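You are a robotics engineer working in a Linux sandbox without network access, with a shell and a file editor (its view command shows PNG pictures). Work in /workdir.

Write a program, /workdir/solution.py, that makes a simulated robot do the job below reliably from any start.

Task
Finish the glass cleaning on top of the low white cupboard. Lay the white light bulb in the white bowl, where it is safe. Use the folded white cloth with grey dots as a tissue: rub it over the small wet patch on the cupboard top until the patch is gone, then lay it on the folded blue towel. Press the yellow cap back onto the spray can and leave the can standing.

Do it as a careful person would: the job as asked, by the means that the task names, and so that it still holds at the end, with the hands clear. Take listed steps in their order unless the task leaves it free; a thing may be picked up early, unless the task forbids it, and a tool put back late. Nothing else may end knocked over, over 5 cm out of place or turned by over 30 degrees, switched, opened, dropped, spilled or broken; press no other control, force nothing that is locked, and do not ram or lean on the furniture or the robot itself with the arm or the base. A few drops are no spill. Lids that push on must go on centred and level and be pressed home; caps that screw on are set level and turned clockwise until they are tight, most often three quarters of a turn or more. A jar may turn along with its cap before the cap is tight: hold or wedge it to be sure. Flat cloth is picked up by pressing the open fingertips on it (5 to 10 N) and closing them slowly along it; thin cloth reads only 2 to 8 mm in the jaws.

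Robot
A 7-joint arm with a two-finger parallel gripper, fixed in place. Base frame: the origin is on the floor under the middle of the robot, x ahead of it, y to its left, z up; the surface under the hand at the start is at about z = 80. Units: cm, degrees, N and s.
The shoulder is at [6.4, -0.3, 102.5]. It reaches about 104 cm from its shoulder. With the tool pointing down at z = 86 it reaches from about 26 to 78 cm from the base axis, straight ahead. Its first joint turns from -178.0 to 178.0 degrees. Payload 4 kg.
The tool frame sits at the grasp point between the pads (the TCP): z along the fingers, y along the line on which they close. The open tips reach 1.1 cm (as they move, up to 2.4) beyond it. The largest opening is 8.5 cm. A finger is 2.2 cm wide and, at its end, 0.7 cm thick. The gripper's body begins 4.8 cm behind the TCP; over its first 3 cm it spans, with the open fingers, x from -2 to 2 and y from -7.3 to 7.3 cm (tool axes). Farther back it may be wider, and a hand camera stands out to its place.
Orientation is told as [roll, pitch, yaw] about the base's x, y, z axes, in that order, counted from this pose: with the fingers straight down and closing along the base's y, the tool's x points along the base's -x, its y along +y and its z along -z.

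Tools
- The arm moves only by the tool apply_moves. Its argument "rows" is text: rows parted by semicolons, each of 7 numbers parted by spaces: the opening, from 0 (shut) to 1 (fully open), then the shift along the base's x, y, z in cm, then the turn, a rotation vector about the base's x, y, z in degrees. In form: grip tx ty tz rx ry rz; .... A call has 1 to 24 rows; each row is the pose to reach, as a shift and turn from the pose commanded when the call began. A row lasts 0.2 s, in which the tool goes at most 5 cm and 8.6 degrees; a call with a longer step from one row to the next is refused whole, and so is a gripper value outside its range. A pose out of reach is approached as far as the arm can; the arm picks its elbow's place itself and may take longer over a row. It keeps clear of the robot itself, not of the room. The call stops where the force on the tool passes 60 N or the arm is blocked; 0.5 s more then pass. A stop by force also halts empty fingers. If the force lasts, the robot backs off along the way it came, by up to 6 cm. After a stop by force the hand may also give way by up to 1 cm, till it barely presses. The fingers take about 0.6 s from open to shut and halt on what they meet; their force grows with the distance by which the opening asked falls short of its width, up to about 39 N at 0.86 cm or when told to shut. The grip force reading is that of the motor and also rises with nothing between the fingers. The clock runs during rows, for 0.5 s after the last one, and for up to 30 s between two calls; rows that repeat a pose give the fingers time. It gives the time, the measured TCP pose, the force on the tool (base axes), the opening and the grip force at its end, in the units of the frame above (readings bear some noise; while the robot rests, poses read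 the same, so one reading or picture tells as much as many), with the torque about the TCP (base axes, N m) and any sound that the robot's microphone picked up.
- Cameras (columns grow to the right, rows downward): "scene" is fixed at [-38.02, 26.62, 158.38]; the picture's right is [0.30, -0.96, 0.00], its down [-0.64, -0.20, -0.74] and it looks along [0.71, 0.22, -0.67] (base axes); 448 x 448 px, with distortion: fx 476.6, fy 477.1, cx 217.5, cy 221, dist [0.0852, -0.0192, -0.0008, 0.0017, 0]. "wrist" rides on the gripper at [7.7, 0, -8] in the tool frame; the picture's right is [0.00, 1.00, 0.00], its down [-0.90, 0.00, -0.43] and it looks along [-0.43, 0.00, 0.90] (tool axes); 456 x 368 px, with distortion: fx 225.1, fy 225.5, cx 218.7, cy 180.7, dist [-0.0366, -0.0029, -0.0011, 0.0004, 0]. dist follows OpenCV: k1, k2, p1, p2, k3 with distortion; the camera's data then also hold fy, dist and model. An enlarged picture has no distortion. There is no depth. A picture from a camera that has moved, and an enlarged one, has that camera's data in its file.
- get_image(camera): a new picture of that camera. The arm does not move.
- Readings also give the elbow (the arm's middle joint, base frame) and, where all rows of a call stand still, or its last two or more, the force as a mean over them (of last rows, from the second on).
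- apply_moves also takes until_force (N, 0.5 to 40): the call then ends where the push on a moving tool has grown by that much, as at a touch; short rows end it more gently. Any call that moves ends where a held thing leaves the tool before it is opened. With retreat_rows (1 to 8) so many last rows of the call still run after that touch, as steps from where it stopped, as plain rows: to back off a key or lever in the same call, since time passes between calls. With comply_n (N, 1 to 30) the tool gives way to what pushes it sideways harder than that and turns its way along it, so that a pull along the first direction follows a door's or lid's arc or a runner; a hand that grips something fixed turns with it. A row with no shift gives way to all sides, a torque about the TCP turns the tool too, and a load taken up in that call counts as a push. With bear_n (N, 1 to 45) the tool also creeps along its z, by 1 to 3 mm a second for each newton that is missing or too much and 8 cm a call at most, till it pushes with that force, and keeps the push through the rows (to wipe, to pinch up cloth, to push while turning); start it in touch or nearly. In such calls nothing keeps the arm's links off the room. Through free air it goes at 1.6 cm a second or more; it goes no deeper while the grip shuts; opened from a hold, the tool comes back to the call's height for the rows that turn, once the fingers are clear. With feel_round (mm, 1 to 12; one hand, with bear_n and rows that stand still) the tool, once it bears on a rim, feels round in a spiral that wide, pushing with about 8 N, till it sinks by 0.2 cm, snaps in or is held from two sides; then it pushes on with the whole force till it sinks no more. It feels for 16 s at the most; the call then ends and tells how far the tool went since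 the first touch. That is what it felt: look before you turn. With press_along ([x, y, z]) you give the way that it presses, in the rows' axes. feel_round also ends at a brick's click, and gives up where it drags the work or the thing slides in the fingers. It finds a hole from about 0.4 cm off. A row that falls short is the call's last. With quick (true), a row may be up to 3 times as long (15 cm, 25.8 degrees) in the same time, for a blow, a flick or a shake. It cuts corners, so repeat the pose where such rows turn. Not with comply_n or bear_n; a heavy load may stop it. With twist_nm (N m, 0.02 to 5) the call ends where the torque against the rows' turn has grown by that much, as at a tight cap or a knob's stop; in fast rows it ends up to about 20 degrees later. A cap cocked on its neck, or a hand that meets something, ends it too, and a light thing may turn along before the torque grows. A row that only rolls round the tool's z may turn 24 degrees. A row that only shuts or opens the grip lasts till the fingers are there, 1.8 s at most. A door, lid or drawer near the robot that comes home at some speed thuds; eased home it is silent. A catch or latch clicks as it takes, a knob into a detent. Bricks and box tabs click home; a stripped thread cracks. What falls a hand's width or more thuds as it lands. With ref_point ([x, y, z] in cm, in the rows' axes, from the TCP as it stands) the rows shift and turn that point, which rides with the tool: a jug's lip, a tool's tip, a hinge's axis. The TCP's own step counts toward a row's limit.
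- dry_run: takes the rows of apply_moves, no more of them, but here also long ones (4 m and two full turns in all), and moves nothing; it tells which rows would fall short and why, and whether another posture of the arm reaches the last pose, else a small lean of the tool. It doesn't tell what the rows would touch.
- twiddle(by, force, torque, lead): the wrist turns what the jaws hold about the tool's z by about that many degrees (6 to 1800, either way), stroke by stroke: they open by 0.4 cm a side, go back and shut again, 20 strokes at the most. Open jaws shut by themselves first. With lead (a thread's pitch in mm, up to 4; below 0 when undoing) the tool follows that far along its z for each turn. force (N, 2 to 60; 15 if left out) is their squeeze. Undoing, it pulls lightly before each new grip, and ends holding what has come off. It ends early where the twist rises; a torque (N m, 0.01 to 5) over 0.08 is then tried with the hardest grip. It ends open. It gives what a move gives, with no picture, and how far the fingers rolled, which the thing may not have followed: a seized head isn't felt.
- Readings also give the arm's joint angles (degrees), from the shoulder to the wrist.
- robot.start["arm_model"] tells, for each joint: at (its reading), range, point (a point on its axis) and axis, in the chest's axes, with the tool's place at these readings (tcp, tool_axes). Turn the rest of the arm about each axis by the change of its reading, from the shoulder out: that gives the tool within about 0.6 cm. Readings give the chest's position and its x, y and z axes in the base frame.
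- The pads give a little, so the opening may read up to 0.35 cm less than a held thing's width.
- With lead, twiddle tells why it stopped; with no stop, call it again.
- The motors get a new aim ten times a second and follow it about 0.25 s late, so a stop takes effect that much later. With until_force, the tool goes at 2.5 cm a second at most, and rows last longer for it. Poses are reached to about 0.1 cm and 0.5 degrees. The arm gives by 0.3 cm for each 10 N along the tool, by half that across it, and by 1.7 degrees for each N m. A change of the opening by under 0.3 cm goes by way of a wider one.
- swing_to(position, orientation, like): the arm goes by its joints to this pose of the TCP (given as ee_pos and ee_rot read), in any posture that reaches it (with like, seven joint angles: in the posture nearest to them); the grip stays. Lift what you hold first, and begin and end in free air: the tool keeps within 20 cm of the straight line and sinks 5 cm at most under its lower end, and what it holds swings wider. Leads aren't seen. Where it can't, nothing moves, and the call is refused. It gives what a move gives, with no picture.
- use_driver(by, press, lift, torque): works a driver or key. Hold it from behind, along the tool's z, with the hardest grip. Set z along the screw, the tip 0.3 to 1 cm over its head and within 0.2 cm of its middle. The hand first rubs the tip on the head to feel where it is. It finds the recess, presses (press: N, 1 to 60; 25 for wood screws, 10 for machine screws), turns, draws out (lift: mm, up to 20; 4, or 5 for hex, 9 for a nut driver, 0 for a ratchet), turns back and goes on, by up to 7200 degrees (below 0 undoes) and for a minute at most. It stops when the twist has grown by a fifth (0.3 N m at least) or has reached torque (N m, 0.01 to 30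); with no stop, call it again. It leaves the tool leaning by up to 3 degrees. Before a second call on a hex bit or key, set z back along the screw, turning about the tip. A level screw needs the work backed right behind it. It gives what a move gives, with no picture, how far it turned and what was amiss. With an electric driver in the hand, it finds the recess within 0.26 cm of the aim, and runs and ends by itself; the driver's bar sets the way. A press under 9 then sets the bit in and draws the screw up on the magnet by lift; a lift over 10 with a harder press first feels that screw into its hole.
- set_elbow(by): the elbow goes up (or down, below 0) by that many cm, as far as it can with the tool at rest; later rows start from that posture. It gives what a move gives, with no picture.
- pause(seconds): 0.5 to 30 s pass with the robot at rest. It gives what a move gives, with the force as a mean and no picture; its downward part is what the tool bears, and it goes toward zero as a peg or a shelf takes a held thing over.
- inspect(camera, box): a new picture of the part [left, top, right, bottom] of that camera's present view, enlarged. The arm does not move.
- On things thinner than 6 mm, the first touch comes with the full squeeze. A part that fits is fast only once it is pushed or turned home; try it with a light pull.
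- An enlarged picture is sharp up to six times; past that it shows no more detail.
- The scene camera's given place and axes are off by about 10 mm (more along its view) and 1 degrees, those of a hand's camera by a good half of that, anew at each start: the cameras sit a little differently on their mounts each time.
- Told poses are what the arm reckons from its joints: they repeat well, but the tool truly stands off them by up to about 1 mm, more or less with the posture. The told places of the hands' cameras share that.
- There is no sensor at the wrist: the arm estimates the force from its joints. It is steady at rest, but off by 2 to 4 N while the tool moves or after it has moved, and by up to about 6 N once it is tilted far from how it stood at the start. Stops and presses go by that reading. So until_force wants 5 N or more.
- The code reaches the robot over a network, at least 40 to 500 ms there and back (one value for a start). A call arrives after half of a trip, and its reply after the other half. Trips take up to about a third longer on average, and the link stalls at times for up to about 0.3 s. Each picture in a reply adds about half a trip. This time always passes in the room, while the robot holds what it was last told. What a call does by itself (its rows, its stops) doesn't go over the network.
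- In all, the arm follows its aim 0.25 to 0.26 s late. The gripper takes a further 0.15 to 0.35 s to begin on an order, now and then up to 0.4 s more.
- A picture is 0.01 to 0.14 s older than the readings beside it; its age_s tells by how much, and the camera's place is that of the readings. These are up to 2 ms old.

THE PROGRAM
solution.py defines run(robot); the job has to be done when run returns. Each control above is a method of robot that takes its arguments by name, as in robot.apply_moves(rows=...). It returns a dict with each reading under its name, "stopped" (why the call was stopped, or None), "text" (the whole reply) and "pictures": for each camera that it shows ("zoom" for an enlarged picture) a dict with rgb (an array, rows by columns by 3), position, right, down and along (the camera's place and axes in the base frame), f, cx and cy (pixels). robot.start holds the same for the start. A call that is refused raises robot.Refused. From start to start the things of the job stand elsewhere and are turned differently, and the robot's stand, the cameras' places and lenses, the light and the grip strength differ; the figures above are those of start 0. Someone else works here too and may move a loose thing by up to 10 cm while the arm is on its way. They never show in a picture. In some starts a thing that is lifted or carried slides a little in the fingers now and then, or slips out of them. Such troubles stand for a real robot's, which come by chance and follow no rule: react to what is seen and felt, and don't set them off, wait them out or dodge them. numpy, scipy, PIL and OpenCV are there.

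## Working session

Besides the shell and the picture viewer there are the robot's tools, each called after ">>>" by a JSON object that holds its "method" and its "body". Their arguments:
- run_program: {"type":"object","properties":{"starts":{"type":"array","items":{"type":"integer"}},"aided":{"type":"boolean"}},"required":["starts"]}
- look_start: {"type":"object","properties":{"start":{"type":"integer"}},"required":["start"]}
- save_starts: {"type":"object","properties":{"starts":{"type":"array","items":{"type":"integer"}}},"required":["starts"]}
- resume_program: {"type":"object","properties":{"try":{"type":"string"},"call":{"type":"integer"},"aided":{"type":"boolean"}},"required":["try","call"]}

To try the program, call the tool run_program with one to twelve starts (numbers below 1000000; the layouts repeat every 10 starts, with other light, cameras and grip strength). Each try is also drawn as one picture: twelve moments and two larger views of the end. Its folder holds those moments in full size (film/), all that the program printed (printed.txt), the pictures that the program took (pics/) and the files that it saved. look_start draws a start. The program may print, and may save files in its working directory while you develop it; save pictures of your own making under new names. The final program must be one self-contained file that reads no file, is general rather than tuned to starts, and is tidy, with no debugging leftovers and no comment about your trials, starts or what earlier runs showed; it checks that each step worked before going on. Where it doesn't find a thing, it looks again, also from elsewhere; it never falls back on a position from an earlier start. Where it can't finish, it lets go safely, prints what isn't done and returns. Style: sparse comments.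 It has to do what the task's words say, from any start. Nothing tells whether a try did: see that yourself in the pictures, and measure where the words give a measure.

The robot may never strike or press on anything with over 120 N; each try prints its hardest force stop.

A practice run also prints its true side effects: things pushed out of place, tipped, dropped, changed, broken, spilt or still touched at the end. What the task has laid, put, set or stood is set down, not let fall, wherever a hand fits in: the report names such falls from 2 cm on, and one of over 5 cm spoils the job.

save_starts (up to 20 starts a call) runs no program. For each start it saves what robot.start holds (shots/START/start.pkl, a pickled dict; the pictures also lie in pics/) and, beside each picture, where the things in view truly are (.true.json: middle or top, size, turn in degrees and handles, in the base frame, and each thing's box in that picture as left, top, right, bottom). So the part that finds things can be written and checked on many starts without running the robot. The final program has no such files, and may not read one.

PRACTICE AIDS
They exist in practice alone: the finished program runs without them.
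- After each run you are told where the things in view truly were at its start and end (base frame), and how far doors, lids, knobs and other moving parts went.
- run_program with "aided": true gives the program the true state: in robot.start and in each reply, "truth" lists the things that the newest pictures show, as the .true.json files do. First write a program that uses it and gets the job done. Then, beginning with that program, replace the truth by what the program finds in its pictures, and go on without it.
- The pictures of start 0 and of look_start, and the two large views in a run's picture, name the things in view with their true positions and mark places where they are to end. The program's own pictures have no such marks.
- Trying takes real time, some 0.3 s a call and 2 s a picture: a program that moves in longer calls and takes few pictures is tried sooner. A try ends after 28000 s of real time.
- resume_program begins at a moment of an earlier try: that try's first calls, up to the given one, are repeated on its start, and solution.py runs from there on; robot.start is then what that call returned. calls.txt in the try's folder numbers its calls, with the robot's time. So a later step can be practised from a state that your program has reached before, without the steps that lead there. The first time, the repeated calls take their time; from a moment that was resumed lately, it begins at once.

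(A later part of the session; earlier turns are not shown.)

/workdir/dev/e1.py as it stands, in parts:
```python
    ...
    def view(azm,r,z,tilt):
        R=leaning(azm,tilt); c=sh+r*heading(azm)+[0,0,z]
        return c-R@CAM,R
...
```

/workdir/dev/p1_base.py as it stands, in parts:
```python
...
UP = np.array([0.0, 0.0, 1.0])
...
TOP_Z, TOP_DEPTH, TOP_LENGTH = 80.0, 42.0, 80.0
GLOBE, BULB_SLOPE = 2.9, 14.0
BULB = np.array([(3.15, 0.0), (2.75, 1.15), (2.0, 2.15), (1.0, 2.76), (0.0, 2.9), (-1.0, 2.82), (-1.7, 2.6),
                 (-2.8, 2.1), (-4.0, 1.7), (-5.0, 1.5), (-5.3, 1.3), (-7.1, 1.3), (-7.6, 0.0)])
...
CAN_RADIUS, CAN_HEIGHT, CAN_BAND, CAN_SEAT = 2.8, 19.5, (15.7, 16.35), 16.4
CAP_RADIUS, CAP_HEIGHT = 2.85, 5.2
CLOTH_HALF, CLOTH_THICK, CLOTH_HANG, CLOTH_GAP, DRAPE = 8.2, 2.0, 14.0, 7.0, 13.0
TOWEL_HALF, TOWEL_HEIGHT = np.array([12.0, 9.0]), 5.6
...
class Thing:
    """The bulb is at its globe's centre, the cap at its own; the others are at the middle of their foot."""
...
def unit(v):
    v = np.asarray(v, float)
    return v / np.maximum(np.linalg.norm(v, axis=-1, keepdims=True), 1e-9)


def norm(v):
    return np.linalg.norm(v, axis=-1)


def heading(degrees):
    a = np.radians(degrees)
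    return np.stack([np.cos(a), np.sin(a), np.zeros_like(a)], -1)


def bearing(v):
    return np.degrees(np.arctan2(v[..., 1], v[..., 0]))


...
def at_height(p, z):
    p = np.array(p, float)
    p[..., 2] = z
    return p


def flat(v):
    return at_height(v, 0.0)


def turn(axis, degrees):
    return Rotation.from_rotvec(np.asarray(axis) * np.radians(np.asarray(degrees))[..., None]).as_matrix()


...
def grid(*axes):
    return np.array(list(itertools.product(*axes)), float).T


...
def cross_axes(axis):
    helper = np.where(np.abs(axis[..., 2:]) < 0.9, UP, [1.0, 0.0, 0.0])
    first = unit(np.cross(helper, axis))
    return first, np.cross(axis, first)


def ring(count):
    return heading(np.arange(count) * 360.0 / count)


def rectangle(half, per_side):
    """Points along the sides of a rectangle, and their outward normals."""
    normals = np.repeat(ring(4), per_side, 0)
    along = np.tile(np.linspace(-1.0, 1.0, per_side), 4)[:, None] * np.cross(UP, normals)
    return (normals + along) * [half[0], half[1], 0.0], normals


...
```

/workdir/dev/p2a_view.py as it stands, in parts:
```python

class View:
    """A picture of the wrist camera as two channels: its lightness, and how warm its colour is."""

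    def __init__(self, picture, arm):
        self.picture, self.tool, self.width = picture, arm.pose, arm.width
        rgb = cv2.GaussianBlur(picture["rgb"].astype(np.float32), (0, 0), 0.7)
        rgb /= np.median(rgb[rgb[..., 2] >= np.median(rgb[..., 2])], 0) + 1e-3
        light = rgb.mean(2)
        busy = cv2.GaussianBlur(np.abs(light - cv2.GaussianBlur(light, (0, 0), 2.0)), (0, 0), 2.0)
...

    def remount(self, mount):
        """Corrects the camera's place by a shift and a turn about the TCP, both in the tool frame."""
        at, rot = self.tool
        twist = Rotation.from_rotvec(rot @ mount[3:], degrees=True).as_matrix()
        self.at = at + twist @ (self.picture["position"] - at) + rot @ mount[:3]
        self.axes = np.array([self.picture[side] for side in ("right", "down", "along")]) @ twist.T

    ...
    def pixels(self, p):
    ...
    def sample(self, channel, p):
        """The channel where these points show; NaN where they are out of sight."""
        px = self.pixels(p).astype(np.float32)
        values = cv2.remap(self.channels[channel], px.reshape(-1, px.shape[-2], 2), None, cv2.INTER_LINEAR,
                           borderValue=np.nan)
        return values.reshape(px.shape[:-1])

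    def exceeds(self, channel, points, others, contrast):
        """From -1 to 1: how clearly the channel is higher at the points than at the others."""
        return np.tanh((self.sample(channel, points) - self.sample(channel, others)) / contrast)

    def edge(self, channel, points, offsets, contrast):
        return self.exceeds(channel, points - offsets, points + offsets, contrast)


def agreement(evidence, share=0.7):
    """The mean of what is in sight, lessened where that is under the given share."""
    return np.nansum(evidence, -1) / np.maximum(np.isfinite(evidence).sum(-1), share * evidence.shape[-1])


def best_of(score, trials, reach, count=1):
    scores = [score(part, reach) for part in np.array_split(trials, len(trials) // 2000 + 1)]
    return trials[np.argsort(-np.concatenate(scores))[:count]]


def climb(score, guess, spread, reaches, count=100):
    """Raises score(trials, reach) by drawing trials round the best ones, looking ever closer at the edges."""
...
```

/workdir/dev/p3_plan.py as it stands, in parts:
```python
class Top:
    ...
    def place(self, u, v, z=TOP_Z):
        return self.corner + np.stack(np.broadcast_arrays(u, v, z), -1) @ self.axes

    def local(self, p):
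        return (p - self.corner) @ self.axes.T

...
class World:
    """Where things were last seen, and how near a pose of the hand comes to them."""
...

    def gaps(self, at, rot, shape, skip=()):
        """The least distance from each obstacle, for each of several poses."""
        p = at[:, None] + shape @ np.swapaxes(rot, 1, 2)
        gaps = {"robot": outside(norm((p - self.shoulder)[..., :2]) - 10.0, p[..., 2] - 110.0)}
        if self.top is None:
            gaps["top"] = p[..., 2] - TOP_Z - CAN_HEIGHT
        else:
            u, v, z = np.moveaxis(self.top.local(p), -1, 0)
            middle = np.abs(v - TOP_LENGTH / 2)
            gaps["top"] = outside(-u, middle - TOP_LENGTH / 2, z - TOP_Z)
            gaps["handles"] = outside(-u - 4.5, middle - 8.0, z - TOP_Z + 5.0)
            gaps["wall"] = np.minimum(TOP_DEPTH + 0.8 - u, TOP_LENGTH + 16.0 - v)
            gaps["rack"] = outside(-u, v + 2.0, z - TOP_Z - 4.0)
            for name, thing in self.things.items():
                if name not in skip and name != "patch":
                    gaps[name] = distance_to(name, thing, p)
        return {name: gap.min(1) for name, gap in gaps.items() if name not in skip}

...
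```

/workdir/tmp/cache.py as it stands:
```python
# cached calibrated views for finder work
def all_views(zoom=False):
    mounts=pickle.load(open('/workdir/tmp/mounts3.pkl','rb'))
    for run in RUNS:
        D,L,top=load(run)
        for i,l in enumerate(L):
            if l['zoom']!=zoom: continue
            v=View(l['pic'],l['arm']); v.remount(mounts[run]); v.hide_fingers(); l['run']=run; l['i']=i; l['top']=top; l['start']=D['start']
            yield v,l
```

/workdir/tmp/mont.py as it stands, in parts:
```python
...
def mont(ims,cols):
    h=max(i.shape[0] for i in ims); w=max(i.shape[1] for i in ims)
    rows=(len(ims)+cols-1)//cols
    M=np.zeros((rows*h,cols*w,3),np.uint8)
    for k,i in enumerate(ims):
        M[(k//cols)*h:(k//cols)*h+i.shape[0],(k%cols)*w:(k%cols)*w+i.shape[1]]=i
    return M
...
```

View /workdir/tmp/a.png

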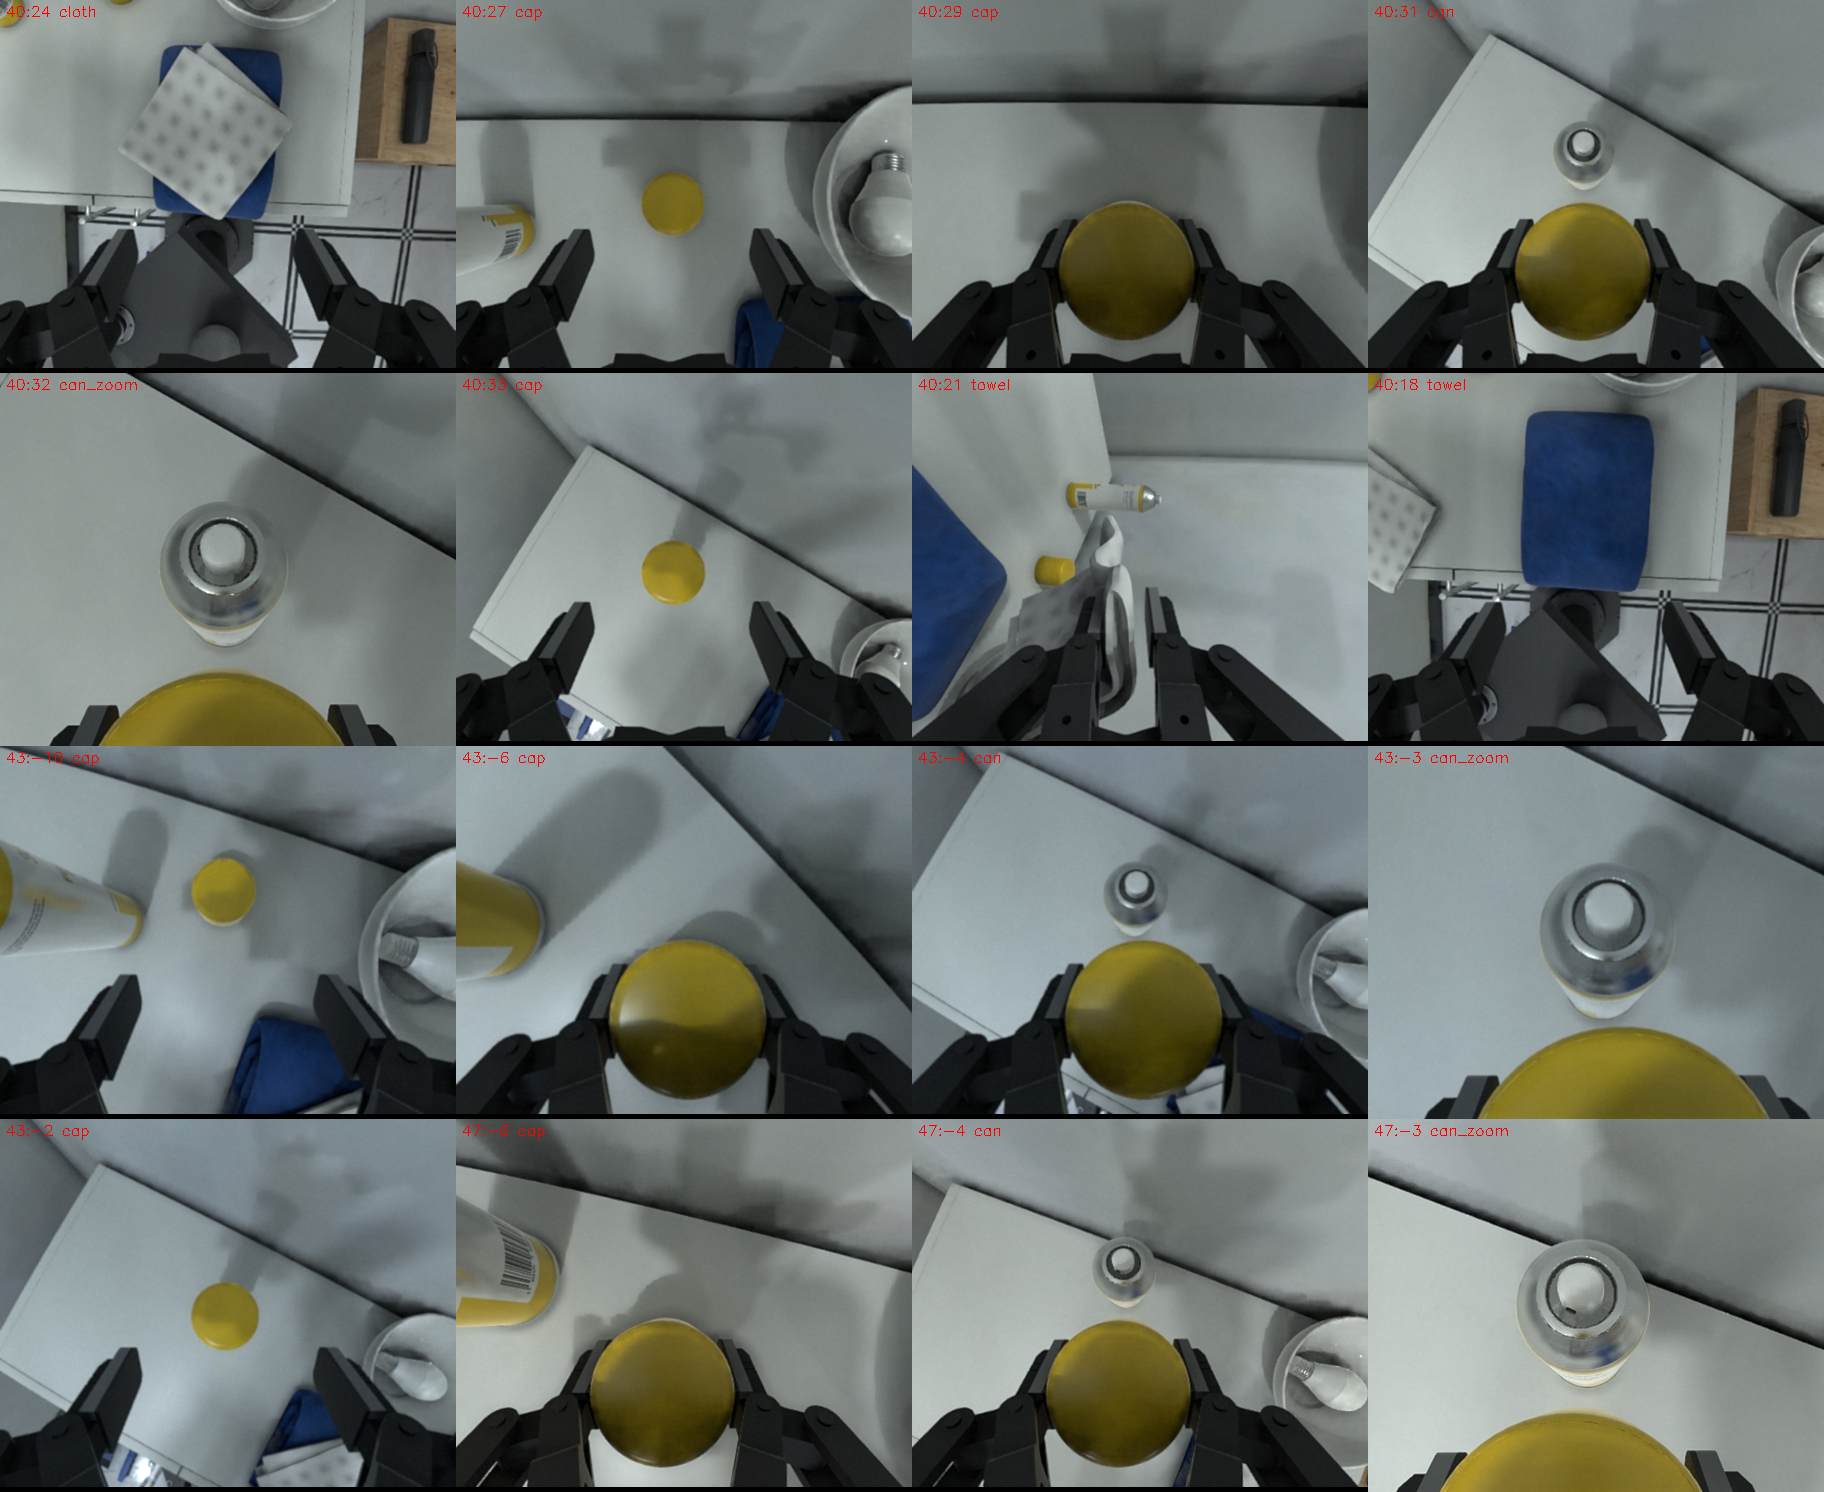

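```bash
cd /workdir && cat > dev/p2c_find.py <<'E'


# Each of the following gives the evidence for a thing at each of several places, turned along the axis beside it.

def turned_along(points, axis):
    return points[:, :1] * axis + points[:, 1:2] * np.cross(UP, axis)


def ridge(view, points, offsets, contrast):
    return np.mean([view.exceeds("light", points, points + side * offsets, contrast) for side in (1, -1)], 0)


def blue_signs(view, at, axis, reach):
    return np.tanh(-view.sample("warm", at + disc(7.5, 30) + 4.0 * UP) / 0.15)


def towel_signs(view, at, axis, reach):
    outline, normals = (turned_along(part, axis) for part in rectangle([11.0, 8.15], 9))
    return -view.edge("warm", at + outline + 4.0 * UP, (0.3 + reach) * normals, 0.15)


def cap_signs(view, at, axis, reach):
    """The cap shows its far edge at its top and its near edge at its foot."""
    outline = at + 2.72 * ring(24)
    far = ((outline - view.at) * ring(24)).sum(-1, keepdims=True) > 0
    return view.edge("warm", outline + np.where(far, 2.55, -2.55) * UP, (0.1 + reach) * ring(24), 0.2)


def band_signs(view, at, axis, reach):
    """The yellow bands at the can's foot and shoulder, on the side toward the camera."""
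    near = heading(bearing(view.at - at) + np.linspace(-80.0, 80.0, 11))
    wall = at + CAN_RADIUS * near
    foot = view.exceeds("warm", wall + 1.2 * UP - 0.3 * reach * near, wall + reach * near, 0.15)
    band = [view.exceeds("warm", wall + 16.1 * UP, wall + 16.1 * UP + side * (0.4 + reach) * (near - UP), 0.15)
            for side in (1, -1)]
    return np.concatenate([foot, np.minimum(*band)], -1)


def valve_signs(view, at, axis, reach):
    """From above: the dark groove between the white nozzle and the bright rim round it."""
    groove = at + 1.22 * ring(16) + 18.3 * UP
    rim = view.exceeds("light", groove + (0.2 + 0.3 * reach) * ring(16), groove, 0.25)
    nozzle = view.exceeds("light", at + 0.45 * ring(16) + 19.3 * UP, groove, 0.25)
    return np.minimum(rim, nozzle)


def bowl_signs(view, at, axis, reach):
    """The light rim, and the dark ring round the floor."""
    rim = ridge(view, at + 9.33 * ring(48) + 8.25 * UP, (0.2 + reach) * ring(48), 0.05)
    return np.concatenate([rim, -ridge(view, at + 3.85 * ring(12) + 1.1 * UP, 0.7 * ring(12), 0.05)], -1)


def pattern_signs(view, at, axis, reach):
    spots = at + disc(6.0, 60) + CLOTH_THICK * UP
    return view.edge("light", spots, 0.7 * ring(60), 0.07) ** 2


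def cloth_signs(view, at, axis, reach):
    """The grey dots, and the shaded edges of the upper layer."""
    at = at + CLOTH_THICK * UP
    lattice = grid(np.arange(-1.5, 2.0), np.arange(-2.0, 3.0), [0.0]).T * 2.77 @ turn(UP, 3.0).T + [-0.22, 1.1, 0.0]
    dots = at + turned_along(lattice, axis)
    darker = [view.exceeds("light", dots + turned_along(1.9 * side[None], axis), dots, 0.05)
              for side in heading(np.arange(48.0, 360.0, 90.0))]
    outline, normals = (part @ turn(UP, 2.2).T for part in rectangle([7.75, 7.25], 5))
    edges = view.edge("light", at + turned_along(outline + [0.03, 0.7, 0.0], axis),
                      (0.05 + 0.6 * reach) * turned_along(normals, axis), 0.08)
    return np.concatenate([np.min(darker, 0), edges], -1)


def globe_signs(view, at, axis, reach):
    first, second = cross_axes(unit(at - view.at))
    normals = ring(20)[:, :1] * first + ring(20)[:, 1:2] * second
    return view.edge("light", at + GLOBE * normals, reach * normals, 0.06)


def bulb_signs(view, at, axis, reach):
    """The outline of the glass, which is lighter than its shadow, and the gleaming thread."""
    sight = unit(at - view.at)
    side = unit(np.cross(axis, sight))
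    arc = heading(np.linspace(-90.0, 90.0, 15))
    dome = arc[:, :1] * np.cross(sight, side) + arc[:, 1:2] * side
    along = np.tile(np.linspace(-0.8, -4.9, 7), 2)[:, None]
    flank = np.repeat([1.0, -1.0], 7)[:, None] * side
    neck = at + along * axis + np.interp(along, *BULB[::-1].T) * flank
    thread = at + np.linspace(-5.7, -7.0, 5)[:, None] * axis
    return np.concatenate([view.edge("light", at + GLOBE * dome + 0.2 * arc[:, :1] ** 4 * axis, reach * dome, 0.06),
                           view.edge("light", neck, reach * flank, 0.06),
                           view.exceeds("busy", thread, thread + 5.5 * axis, 0.04)], -1)


def wet_signs(view, at, axis, reach):
    """Water makes the top darker and bluer."""
    inner, outer = at + 1.6 * ring(16), at + 4.0 * ring(16)
    return np.minimum(view.exceeds("warm", outer, inner, 0.02), view.exceeds("light", outer, inner, 0.08))


# The thing, its signs, a quicker test for things that have a front, the search's step, the least agreement.
FINDERS = [("towel", towel_signs, blue_signs, 1.5, 0.5),
           ("can", band_signs, None, 0.5, 0.5),
           ("can", valve_signs, None, 0.2, 0.5),
           ("cap", cap_signs, None, 0.6, 0.5),
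           ("bowl", bowl_signs, None, 0.5, 0.5),
           ("cloth", cloth_signs, pattern_signs, 0.6, 0.5),
           ("bulb", bulb_signs, globe_signs, 0.5, 0.5),
           ("patch", wet_signs, None, 0.6, 0.5)]


def locate(view, world, name, signs, rough, step, near=None):
    """The thing where the view best agrees with it, anywhere on the top or near a place, and that agreement."""
    def score_by(test):
        def score(trials, reach):
            at, axis = world.resting(name, trials)
            return agreement(test(view, at[:, None], axis[:, None], reach))
        return score

    spots = world.top.place(*grid(np.arange(0.0, TOP_DEPTH, step), np.arange(0.0, TOP_LENGTH, step)))
    if near is not None:
        spots = spots[norm(flat(spots - near)) < 14.0]
    trials = flat(spots)
    if rough:
        spots = best_of(score_by(rough), trials, step, 100)
        trials = (spots[:, None] + np.outer(np.arange(0.0, 360.0, 6.0), UP)).reshape(-1, 3)
    spread = [step / 2, step / 2, 4.0 if rough else 0.0]
    fits = [climb(score_by(signs), guess, spread, step * np.array([1.0, 0.8, 0.6, 0.5, 0.4, 0.4, 0.4]))
            for guess in best_of(score_by(signs), trials, step, 3)]
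    trial, quality = max(fits, key=lambda fit: fit[1])
    at, axis = world.resting(name, trial[None])
    return Thing(at[0], axis[0]), quality
E
python3 - <<'E'
s=open('/workdir/dev/p1_base.py').read()
s=s.replace('''def rectangle(''','''def disc(radius, count):
    return radius * np.sqrt((np.arange(count)[:, None] + 0.5) / count) * heading(137.5 * np.arange(count))


def rectangle(''')
open('/workdir/dev/p1_base.py','w').write(s)
s=open('/workdir/dev/p3_plan.py').read()
s=s.replace('''    def gaps(self, at''','''    def resting(self, name, trials):
        """The place and axis that a thing has when it rests at each (x, y, bearing), on whatever is there."""
        at, axis = at_height(trials, TOP_Z), heading(trials[:, 2])

        def over(other, within):
            return other in self.things and norm(flat(at - self.things[other].at)) < within

        if name in ("cloth", "bulb", "cap"):
            at[:, 2] += TOWEL_HEIGHT * over("towel", 9.0)
        if name == "cap":
            at[:, 2] += CAP_HEIGHT / 2 + CAN_SEAT * over("can", 2.5)
            return at, 0.0 * axis + UP
        if name == "bulb":
            in_bowl = over("bowl", 7.0)
            at[:, 2] += GLOBE + 1.1 * in_bowl
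            axis = unit(axis + np.outer(np.tan(np.radians(BULB_SLOPE - 8.0 * in_bowl)), UP))
        return at, axis

    def gaps(self, at''',1)
open('/workdir/dev/p3_plan.py','w').write(s)
E
cat > tmp/d6.py <<'E'
PARTS=['p1_base','p2a_view','p2b_mount','p3_plan','p2c_find']; exec(open('tmp/data.py').read()); exec(open('tmp/cache.py').read())
want=sys.argv[1:]; res=[]; T={}
for v,l in all_views():
    if l['w']<8 and l['tag']=='towel': continue
    W=World(l['start']); W.top=l['top']; W.things.update(l['things']); l['things']['patch']=Thing(W.top.place(15,66))
    for name,signs,rough,step,least in FINDERS:
        if signs.__name__[:-6] not in want: continue
        if signs is valve_signs and l['tag'] not in('can','cap','survey'): continue
        t=time.time(); th,q=locate(v,W,name,signs,rough,step); T.setdefault(signs.__name__,[]).append(time.time()-t)
        tr=l['things'].get(name)
        if tr is None: continue
        d=flat(th.at-tr.at); px=v.pixels(tr.at[None]+UP*(18 if signs is valve_signs else 0))[0]
        res.append(dict(s=signs.__name__,run=l['run'],i=l['i'],tag=l['tag'],w=l['w'],q=q,d=d,dy=(bearing(th.axis)-bearing(tr.axis)+180)%360-180,inview=0<px[0]<456 and 0<px[1]<330,loc=W.top.local(th.at),held=norm(tr.at-l['pos'])<5))
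pickle.dump(res,open('tmp/res_%s.pkl'%want[0],'wb'))
for s in T:
    R=[r for r in res if r['s']==s]; tol=2.5 if s=='wet_signs' else 1.5
    good=[r for r in R if norm(r['d'])<tol and not r['held']]; bad=[r for r in R if norm(r['d'])>=tol and not r['held']]
    print('==',s,'t %.2f'%np.mean(T[s]),'good',len(good),'bad',len(bad))
    for tag in sorted({r['tag'] for r in R}):
        g=[r for r in good if r['tag']==tag]; b=[r for r in bad if r['tag']==tag]
        e=np.array([norm(r['d']) for r in g]); dy=np.array([abs(r['dy']) for r in g])
        print('  %-7s'%tag,'good',len(g),np.percentile([r['q'] for r in g],[0,10,50]) if g else '','err',np.percentile(e,[50,100]) if g else '','yaw',np.percentile(dy,[50,100]) if g and s[:4] in('bulb','clot','towe') else '','| bad',len(b),np.sort([r['q'] for r in b])[::-1][:4])
    print('  worst',[(r['run'][-2:],r['i'],'%.2f'%r['q'],r['loc'][:2].round(0).tolist()) for r in sorted(bad,key=lambda r:-r['q'])[:6]])
E
(python3 tmp/d6.py towel band valve cap wet > tmp/o1.txt 2>&1 &) ; timeout 570 python3 tmp/d6.py bowl cloth bulb; cat tmp/o1.txt
```

```text
== bowl_signs t 0.19 good 98 bad 198
  bowl    good 11 [0.32 0.33 0.41] err [0.27 0.39] yaw  | bad 0 []
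  bulb    good 11 [0.49 0.51 0.57] err [0.21 0.3 ] yaw  | bad 24 [0.26 0.24 0.24 0.22]
  can     good 10 [0.22 0.27 0.31] err [0.45 0.82] yaw  | bad 2 [0.16 0.14]
  cap     good 28 [0.16 0.19 0.32] err [0.41 1.13] yaw  | bad 20 [0.21 0.2  0.19 0.19]
  cloth   good 2 [0.25 0.25 0.27] err [0.33 0.41] yaw  | bad 116 [0.27 0.26 0.25 0.25]
  first   good 12 [0.48 0.5  0.6 ] err [0.45 0.63] yaw  | bad 0 []
  patch   good 0  err  yaw  | bad 24 [0.23 0.22 0.22 0.2 ]
  survey  good 24 [0.27 0.3  0.58] err [0.31 0.64] yaw  | bad 0 []
  towel   good 0  err  yaw  | bad 12 [0.23 0.21 0.21 0.21]
  worst [('42', 16, '0.27', [12.0, 57.0]), ('41', 5, '0.26', [29.0, 66.0]), ('40', 15, '0.26', [8.0, 61.0]), ('30', 9, '0.25', [6.0, 50.0]), ('48', 23, '0.25', [9.0, 15.0]), ('40', 3, '0.24', [33.0, 64.0])]
== cloth_signs t 0.18 good 11 bad 285
  bowl    good 0  err  yaw  | bad 11 [0.17 0.14 0.12 0.11]
  bulb    good 0  err  yaw  | bad 35 [0.32 0.19 0.16 0.15]
  can     good 0  err  yaw  | bad 12 [0.22 0.18 0.16 0.14]
  cap     good 0  err  yaw  | bad 48 [0.22 0.19 0.18 0.18]
  cloth   good 10 [0.43 0.45 0.52] err [0.48 0.66] yaw [ 89.2 179.7] | bad 108 [0.59 0.58 0.57 0.5 ]
  first   good 0  err  yaw  | bad 12 [0.76 0.35 0.27 0.26]
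  patch   good 0  err  yaw  | bad 24 [0.6  0.5  0.49 0.47]
  survey  good 1 [0.52 0.52 0.52] err [0.76 0.76] yaw [89.05 89.05] | bad 23 [0.7  0.54 0.51 0.48]
  towel   good 0  err  yaw  | bad 12 [0.51 0.41 0.37 0.33]
  worst [('46', 0, '0.76', [13.0, 47.0]), ('46', 1, '0.70', [14.0, 47.0]), ('43', 18, '0.60', [8.0, 55.0]), ('44', 22, '0.59', [4.0, 67.0]), ('40', 14, '0.58', [16.0, 66.0]), ('40', 20, '0.57', [3.0, 64.0])]
== bulb_signs t 0.10 good 69 bad 216
  bowl    good 0  err  yaw  | bad 0 []
  bulb    good 30 [0.44 0.7  0.88] err [0.17 1.04] yaw [  2.   147.39] | bad 5 [0.74 0.67 0.65 0.62]
  can     good 4 [0.84 0.85 0.91] err [0.35 0.83] yaw [ 4.03 11.93] | bad 8 [0.87 0.81 0.75 0.72]
  cap     good 9 [0.61 0.66 0.88] err [0.36 1.5 ] yaw [ 5.87 59.89] | bad 39 [0.9  0.89 0.88 0.87]
  cloth   good 3 [0.7  0.73 0.84] err [0.5  1.19] yaw [ 1.71 32.35] | bad 115 [0.83 0.83 0.81 0.8 ]
  first   good 10 [0.8  0.88 0.95] err [0.26 1.45] yaw [  1.93 166.04] | bad 2 [0.9  0.73]
  patch   good 2 [0.81 0.82 0.82] err [1.13 1.27] yaw [4.62 8.47] | bad 22 [0.8  0.8  0.78 0.77]
  survey  good 11 [0.79 0.85 0.88] err [0.26 1.21] yaw [ 2.89 18.11] | bad 13 [0.81 0.72 0.71 0.71]
  towel   good 0  err  yaw  | bad 12 [0.72 0.69 0.69 0.68]
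  worst [('43', 0, '0.90', [25.0, 65.0]), ('47', 26, '0.90', [40.0, 15.0]), ('40', 25, '0.89', [41.0, 13.0]), ('43', 24, '0.88', [40.0, 17.0]), ('47', 24, '0.87', [39.0, 17.0]), ('43', 30, '0.87', [40.0, 17.0])]
== towel_signs t 0.06 good 75 bad 221
  bowl    good 2 [0.42 0.44 0.51] err [0.68 0.85] yaw [ 92.55 168.38] | bad 9 [0.35 0.31 0.19 0.18]
  bulb    good 1 [0.39 0.39 0.39] err [1.01 1.01] yaw [1.88 1.88] | bad 34 [0.39 0.37 0.34 0.34]
  can     good 0  err  yaw  | bad 12 [0.2  0.2  0.2  0.19]
  cap     good 0  err  yaw  | bad 48 [0.36 0.31 0.31 0.3 ]
  cloth   good 32 [0.24 0.28 0.33] err [0.94 1.49] yaw [ 87.98 179.32] | bad 86 [0.45 0.41 0.37 0.37]
  first   good 12 [0.48 0.52 0.71] err [0.62 1.21] yaw [ 91.56 179.57] | bad 0 []
  patch   good 0  err  yaw  | bad 24 [0.21 0.21 0.2  0.2 ]
  survey  good 16 [0.43 0.44 0.84] err [0.73 1.43] yaw [  0.91 179.96] | bad 8 [0.54 0.46 0.34 0.3 ]
  towel   good 12 [0.81 0.81 0.82] err [0.86 1.17] yaw [178.79 179.89] | bad 0 []
  worst [('42', 1, '0.54', [12.0, 23.0]), ('47', 1, '0.46', [12.0, 23.0]), ('34', 11, '0.45', [12.0, 23.0]), ('47', 23, '0.41', [26.0, 11.0]), ('40', 8, '0.39', [18.0, 26.0]), ('43', 11, '0.37', [14.0, 19.0])]
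== band_signs t 0.07 good 164 bad 132
  bowl    good 0  err  yaw  | bad 11 [0.69 0.67 0.67 0.67]
  bulb    good 13 [0.13 0.16 0.55] err [0.13 0.57] yaw  | bad 22 [0.71 0.68 0.67 0.67]
  can     good 1 [0.24 0.24 0.24] err [0.04 0.04] yaw  | bad 11 [0.29 0.24 0.23 0.21]
  cap     good 30 [0.54 0.59 0.67] err [0.11 0.54] yaw  | bad 18 [0.41 0.4  0.4  0.39]
  cloth   good 62 [0.39 0.56 0.67] err [0.14 0.72] yaw  | bad 56 [0.69 0.69 0.69 0.68]
  first   good 12 [0.64 0.68 0.82] err [0.16 0.39] yaw  | bad 0 []
  patch   good 24 [0.63 0.63 0.67] err [0.14 0.53] yaw  | bad 0 []
  survey  good 22 [0.61 0.65 0.69] err [0.17 0.85] yaw  | bad 2 [0.61 0.6 ]
  towel   good 0  err  yaw  | bad 12 [0.41 0.4  0.4  0.39]
  worst [('48', 5, '0.71', [32.0, 30.0]), ('46', 15, '0.69', [33.0, 36.0]), ('41', 16, '0.69', [33.0, 36.0]), ('41', 20, '0.69', [34.0, 36.0]), ('46', 7, '0.69', [32.0, 40.0]), ('30', 13, '0.68', [33.0, 36.0])]
== cap_signs t 0.05 good 163 bad 109
  bowl    good 9 [0.55 0.56 0.82] err [0.28 0.61] yaw  | bad 2 [0.27 0.25]
  bulb    good 13 [0.46 0.59 0.83] err [0.24 0.58] yaw  | bad 22 [0.41 0.37 0.37 0.37]
  can     good 0  err  yaw  | bad 0 []
  cap     good 36 [0.99 0.99 1.  ] err [0.12 0.27] yaw  | bad 0 []
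  cloth   good 66 [0.26 0.4  0.65] err [0.34 0.56] yaw  | bad 52 [0.46 0.45 0.45 0.42]
  first   good 12 [0.86 0.88 0.92] err [0.25 0.43] yaw  | bad 0 []
  patch   good 3 [0.27 0.3  0.43] err [0.35 0.37] yaw  | bad 21 [0.45 0.45 0.41 0.4 ]
  survey  good 24 [0.57 0.81 0.92] err [0.29 0.8 ] yaw  | bad 0 []
  towel   good 0  err  yaw  | bad 12 [0.28 0.28 0.28 0.27]
  worst [('47', 13, '0.46', [37.0, 44.0]), ('47', 14, '0.45', [37.0, 44.0]), ('47', 15, '0.45', [37.0, 44.0]), ('47', 18, '0.45', [37.0, 45.0]), ('47', 10, '0.45', [37.0, 44.0]), ('48', 14, '0.42', [26.0, 47.0])]
== wet_signs t 0.05 good 80 bad 216
  bowl    good 0  err  yaw  | bad 11 [0.61 0.6  0.54 0.51]
  bulb    good 17 [0.4  0.56 0.87] err [0.91 1.24] yaw  | bad 18 [0.68 0.66 0.58 0.57]
  can     good 0  err  yaw  | bad 12 [0.56 0.55 0.54 0.54]
  cap     good 0  err  yaw  | bad 48 [0.88 0.82 0.78 0.77]
  cloth   good 16 [0.5  0.67 0.97] err [0.86 1.75] yaw  | bad 102 [1.   1.   1.   0.99]
  first   good 12 [0.97 0.97 0.97] err [0.47 0.86] yaw  | bad 0 []
  patch   good 12 [0.91 0.92 0.93] err [0.62 1.08] yaw  | bad 12 [0.44 0.38 0.36 0.36]
  survey  good 23 [0.59 0.7  0.96] err [0.6  1.71] yaw  | bad 1 [0.57]
  towel   good 0  err  yaw  | bad 12 [0.61 0.58 0.56 0.55]
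  worst [('41', 23, '1.00', [22.0, 28.0]), ('43', 23, '1.00', [3.0, 28.0]), ('46', 22, '1.00', [22.0, 28.0]), ('44', 24, '0.99', [22.0, 29.0]), ('34', 23, '0.99', [22.0, 28.0]), ('49', 24, '0.98', [23.0, 27.0])]
== valve_signs t 0.28 good 26 bad 58
  can     good 12 [0.8  0.88 0.93] err [0.12 0.31] yaw  | bad 0 []
  cap     good 0  err  yaw  | bad 48 [0.67 0.58 0.54 0.53]
  survey  good 14 [0.44 0.47 0.54] err [0.27 0.51] yaw  | bad 10 [0.43 0.36 0.34 0.33]
  worst [('45', 24, '0.67', [30.0, 29.0]), ('47', 26, '0.58', [35.0, 31.0]), ('41', 24, '0.54', [30.0, 30.0]), ('47', 24, '0.53', [31.0, 29.0]), ('40', 25, '0.52', [33.0, 30.0]), ('49', 25, '0.51', [31.0, 29.0])]
```

```bash
cd /workdir && cat > tmp/d7.py <<'E'
PARTS=['p1_base','p2a_view','p2b_mount','p3_plan','p2c_find']; exec(open('tmp/data.py').read()); exec(open('tmp/cache.py').read())
RUNS=RUNS[:4]; ims=[]
for v,l in all_views():
    if l['tag'] not in('first','cloth') or l['i'] not in (0,11,14): continue
    t=l['things']['cloth']; top=l['top']
    print(l['run'],l['i'],'at truth',[round(float(agreement(cloth_signs(v,t.at[None,None],t.axis[None,None],r))[0]),2) for r in(.6,.4,.24)],'rough',agreement(pattern_signs(v,t.at[None,None],t.axis[None,None],.6)))
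    U,Vv=np.meshgrid(np.arange(0,42,.5),np.arange(0,80,.5),indexing='ij'); p=top.place(U,Vv).reshape(-1,3)
    s=agreement(pattern_signs(v,p[:,None],None,.6)).reshape(U.shape)
    im=cv2.applyColorMap(cv2.resize(np.clip(s*400,0,255).astype(np.uint8),None,fx=3,fy=3),cv2.COLORMAP_JET); c=top.local(t.at)*6
    cv2.drawMarker(im,(int(c[1]),int(c[0])),(255,255,255),0,12); ims.append(im)
cv2.imwrite('tmp/a.png',mont(ims,3))
E
python3 tmp/d7.py
```

```text
017_start40 0 at truth [0.72, 0.71, 0.69] rough [0.45]
017_start40 11 at truth [0.73, 0.72, 0.69] rough [0.44]
017_start40 14 at truth [0.5, 0.53, 0.52] rough [0.44]
017_start41 0 at truth [0.78, 0.78, 0.76] rough [0.47]
017_start41 11 at truth [0.58, 0.53, 0.48] rough [0.49]
017_start41 14 at truth [0.43, 0.36, 0.3] rough [0.5]
017_start42 0 at truth [0.37, 0.3, 0.27] rough [0.47]
017_start42 11 at truth [0.67, 0.68, 0.62] rough [0.43]
017_start42 14 at truth [0.53, 0.55, 0.54] rough [0.44]
017_start43 0 at truth [0.67, 0.64, 0.61] rough [0.5]
017_start43 11 at truth [0.5, 0.54, 0.56] rough [0.55]
017_start43 14 at truth [0.44, 0.47, 0.48] rough [0.53]
```

View /workdir/tmp/a.png

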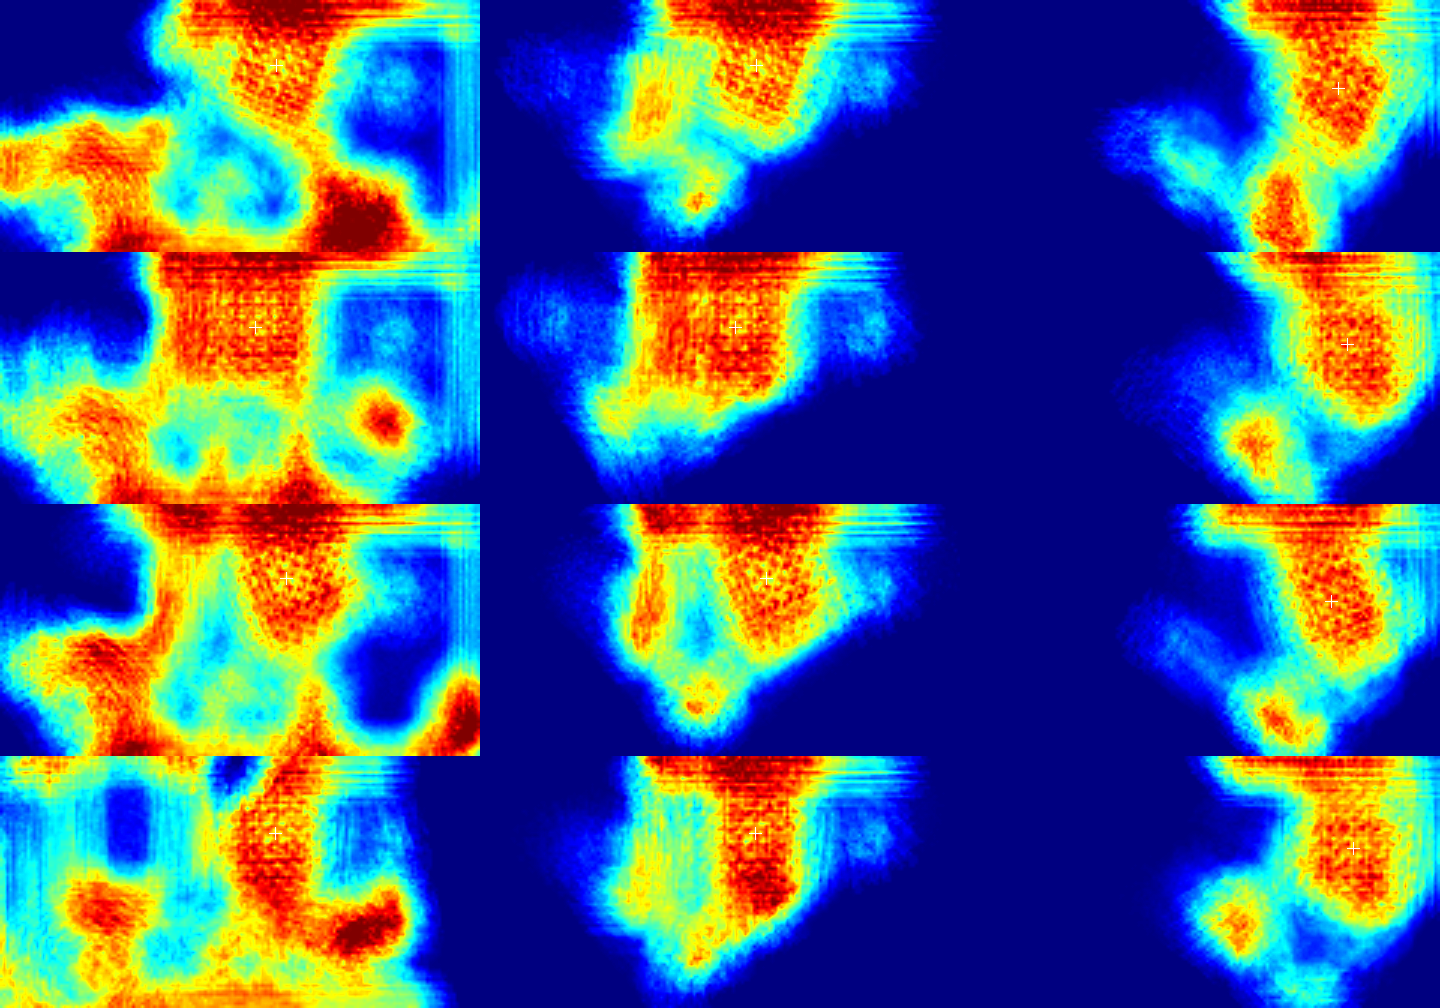

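```bash
cd /workdir && python3 - <<'E'
s=open('/workdir/dev/p2a_view.py').read()
a=s.index('class View'); b=s.index('    def remount')
s=s[:a]+'''def blur(image, sigma):
    return cv2.GaussianBlur(image, (0, 0), sigma)


def dottedness(light, scale):
    """How thickly dark spots, about a cm wide at this many pixels to the cm, lie round each pixel."""
    smooth = blur(light, 0.4 * scale)
    xx, xy, yy = (cv2.Sobel(smooth, -1, 2 - k, k) * scale ** 2 / 4 for k in range(3))
    hollow = (xx + yy) / 2 - np.hypot((xx - yy) / 2, xy)
    return blur(np.clip(hollow / 0.04 - 0.5, 0, 1), float(scale))


class View:
    """A picture of the wrist camera, white-balanced and split into the qualities that tell the things apart."""

    def __init__(self, picture, arm):
        self.picture, self.tool, self.width = picture, arm.pose, arm.width
        rgb = blur(picture["rgb"].astype(np.float32), 0.7)
        rgb /= np.median(rgb[rgb[..., 2] >= np.median(rgb[..., 2])], 0) + 1e-3
        light = rgb.mean(2)
        self.raw = {"light": light, "warm": rgb[..., 0] - rgb[..., 2],
                    "busy": blur(np.abs(light - blur(light, 2.0)), 2.0),
                    "dotted": dottedness(light, float(picture["f"] / (picture["position"][2] - TOP_Z)))}
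        self.channels = self.raw
        self.remount(np.zeros(6))

'''+s[b:]
open('/workdir/dev/p2a_view.py','w').write(s)
s=open('/workdir/dev/p2c_find.py').read()
a=s.index('def pattern_signs'); b=s.index('def cloth_signs')
s=s[:a]+'''def pattern_signs(view, at, axis, reach):
    return view.sample("dotted", at + disc(7.5, 40) + CLOTH_THICK * UP)


'''+s[b:]
open('/workdir/dev/p2c_find.py','w').write(s)
E
python3 tmp/d7.py | tail -3
```

```text
017_start43 0 at truth [0.67, 0.64, 0.61] rough [0.12]
017_start43 11 at truth [0.5, 0.54, 0.56] rough [0.12]
017_start43 14 at truth [0.44, 0.47, 0.48] rough [0.12]
```

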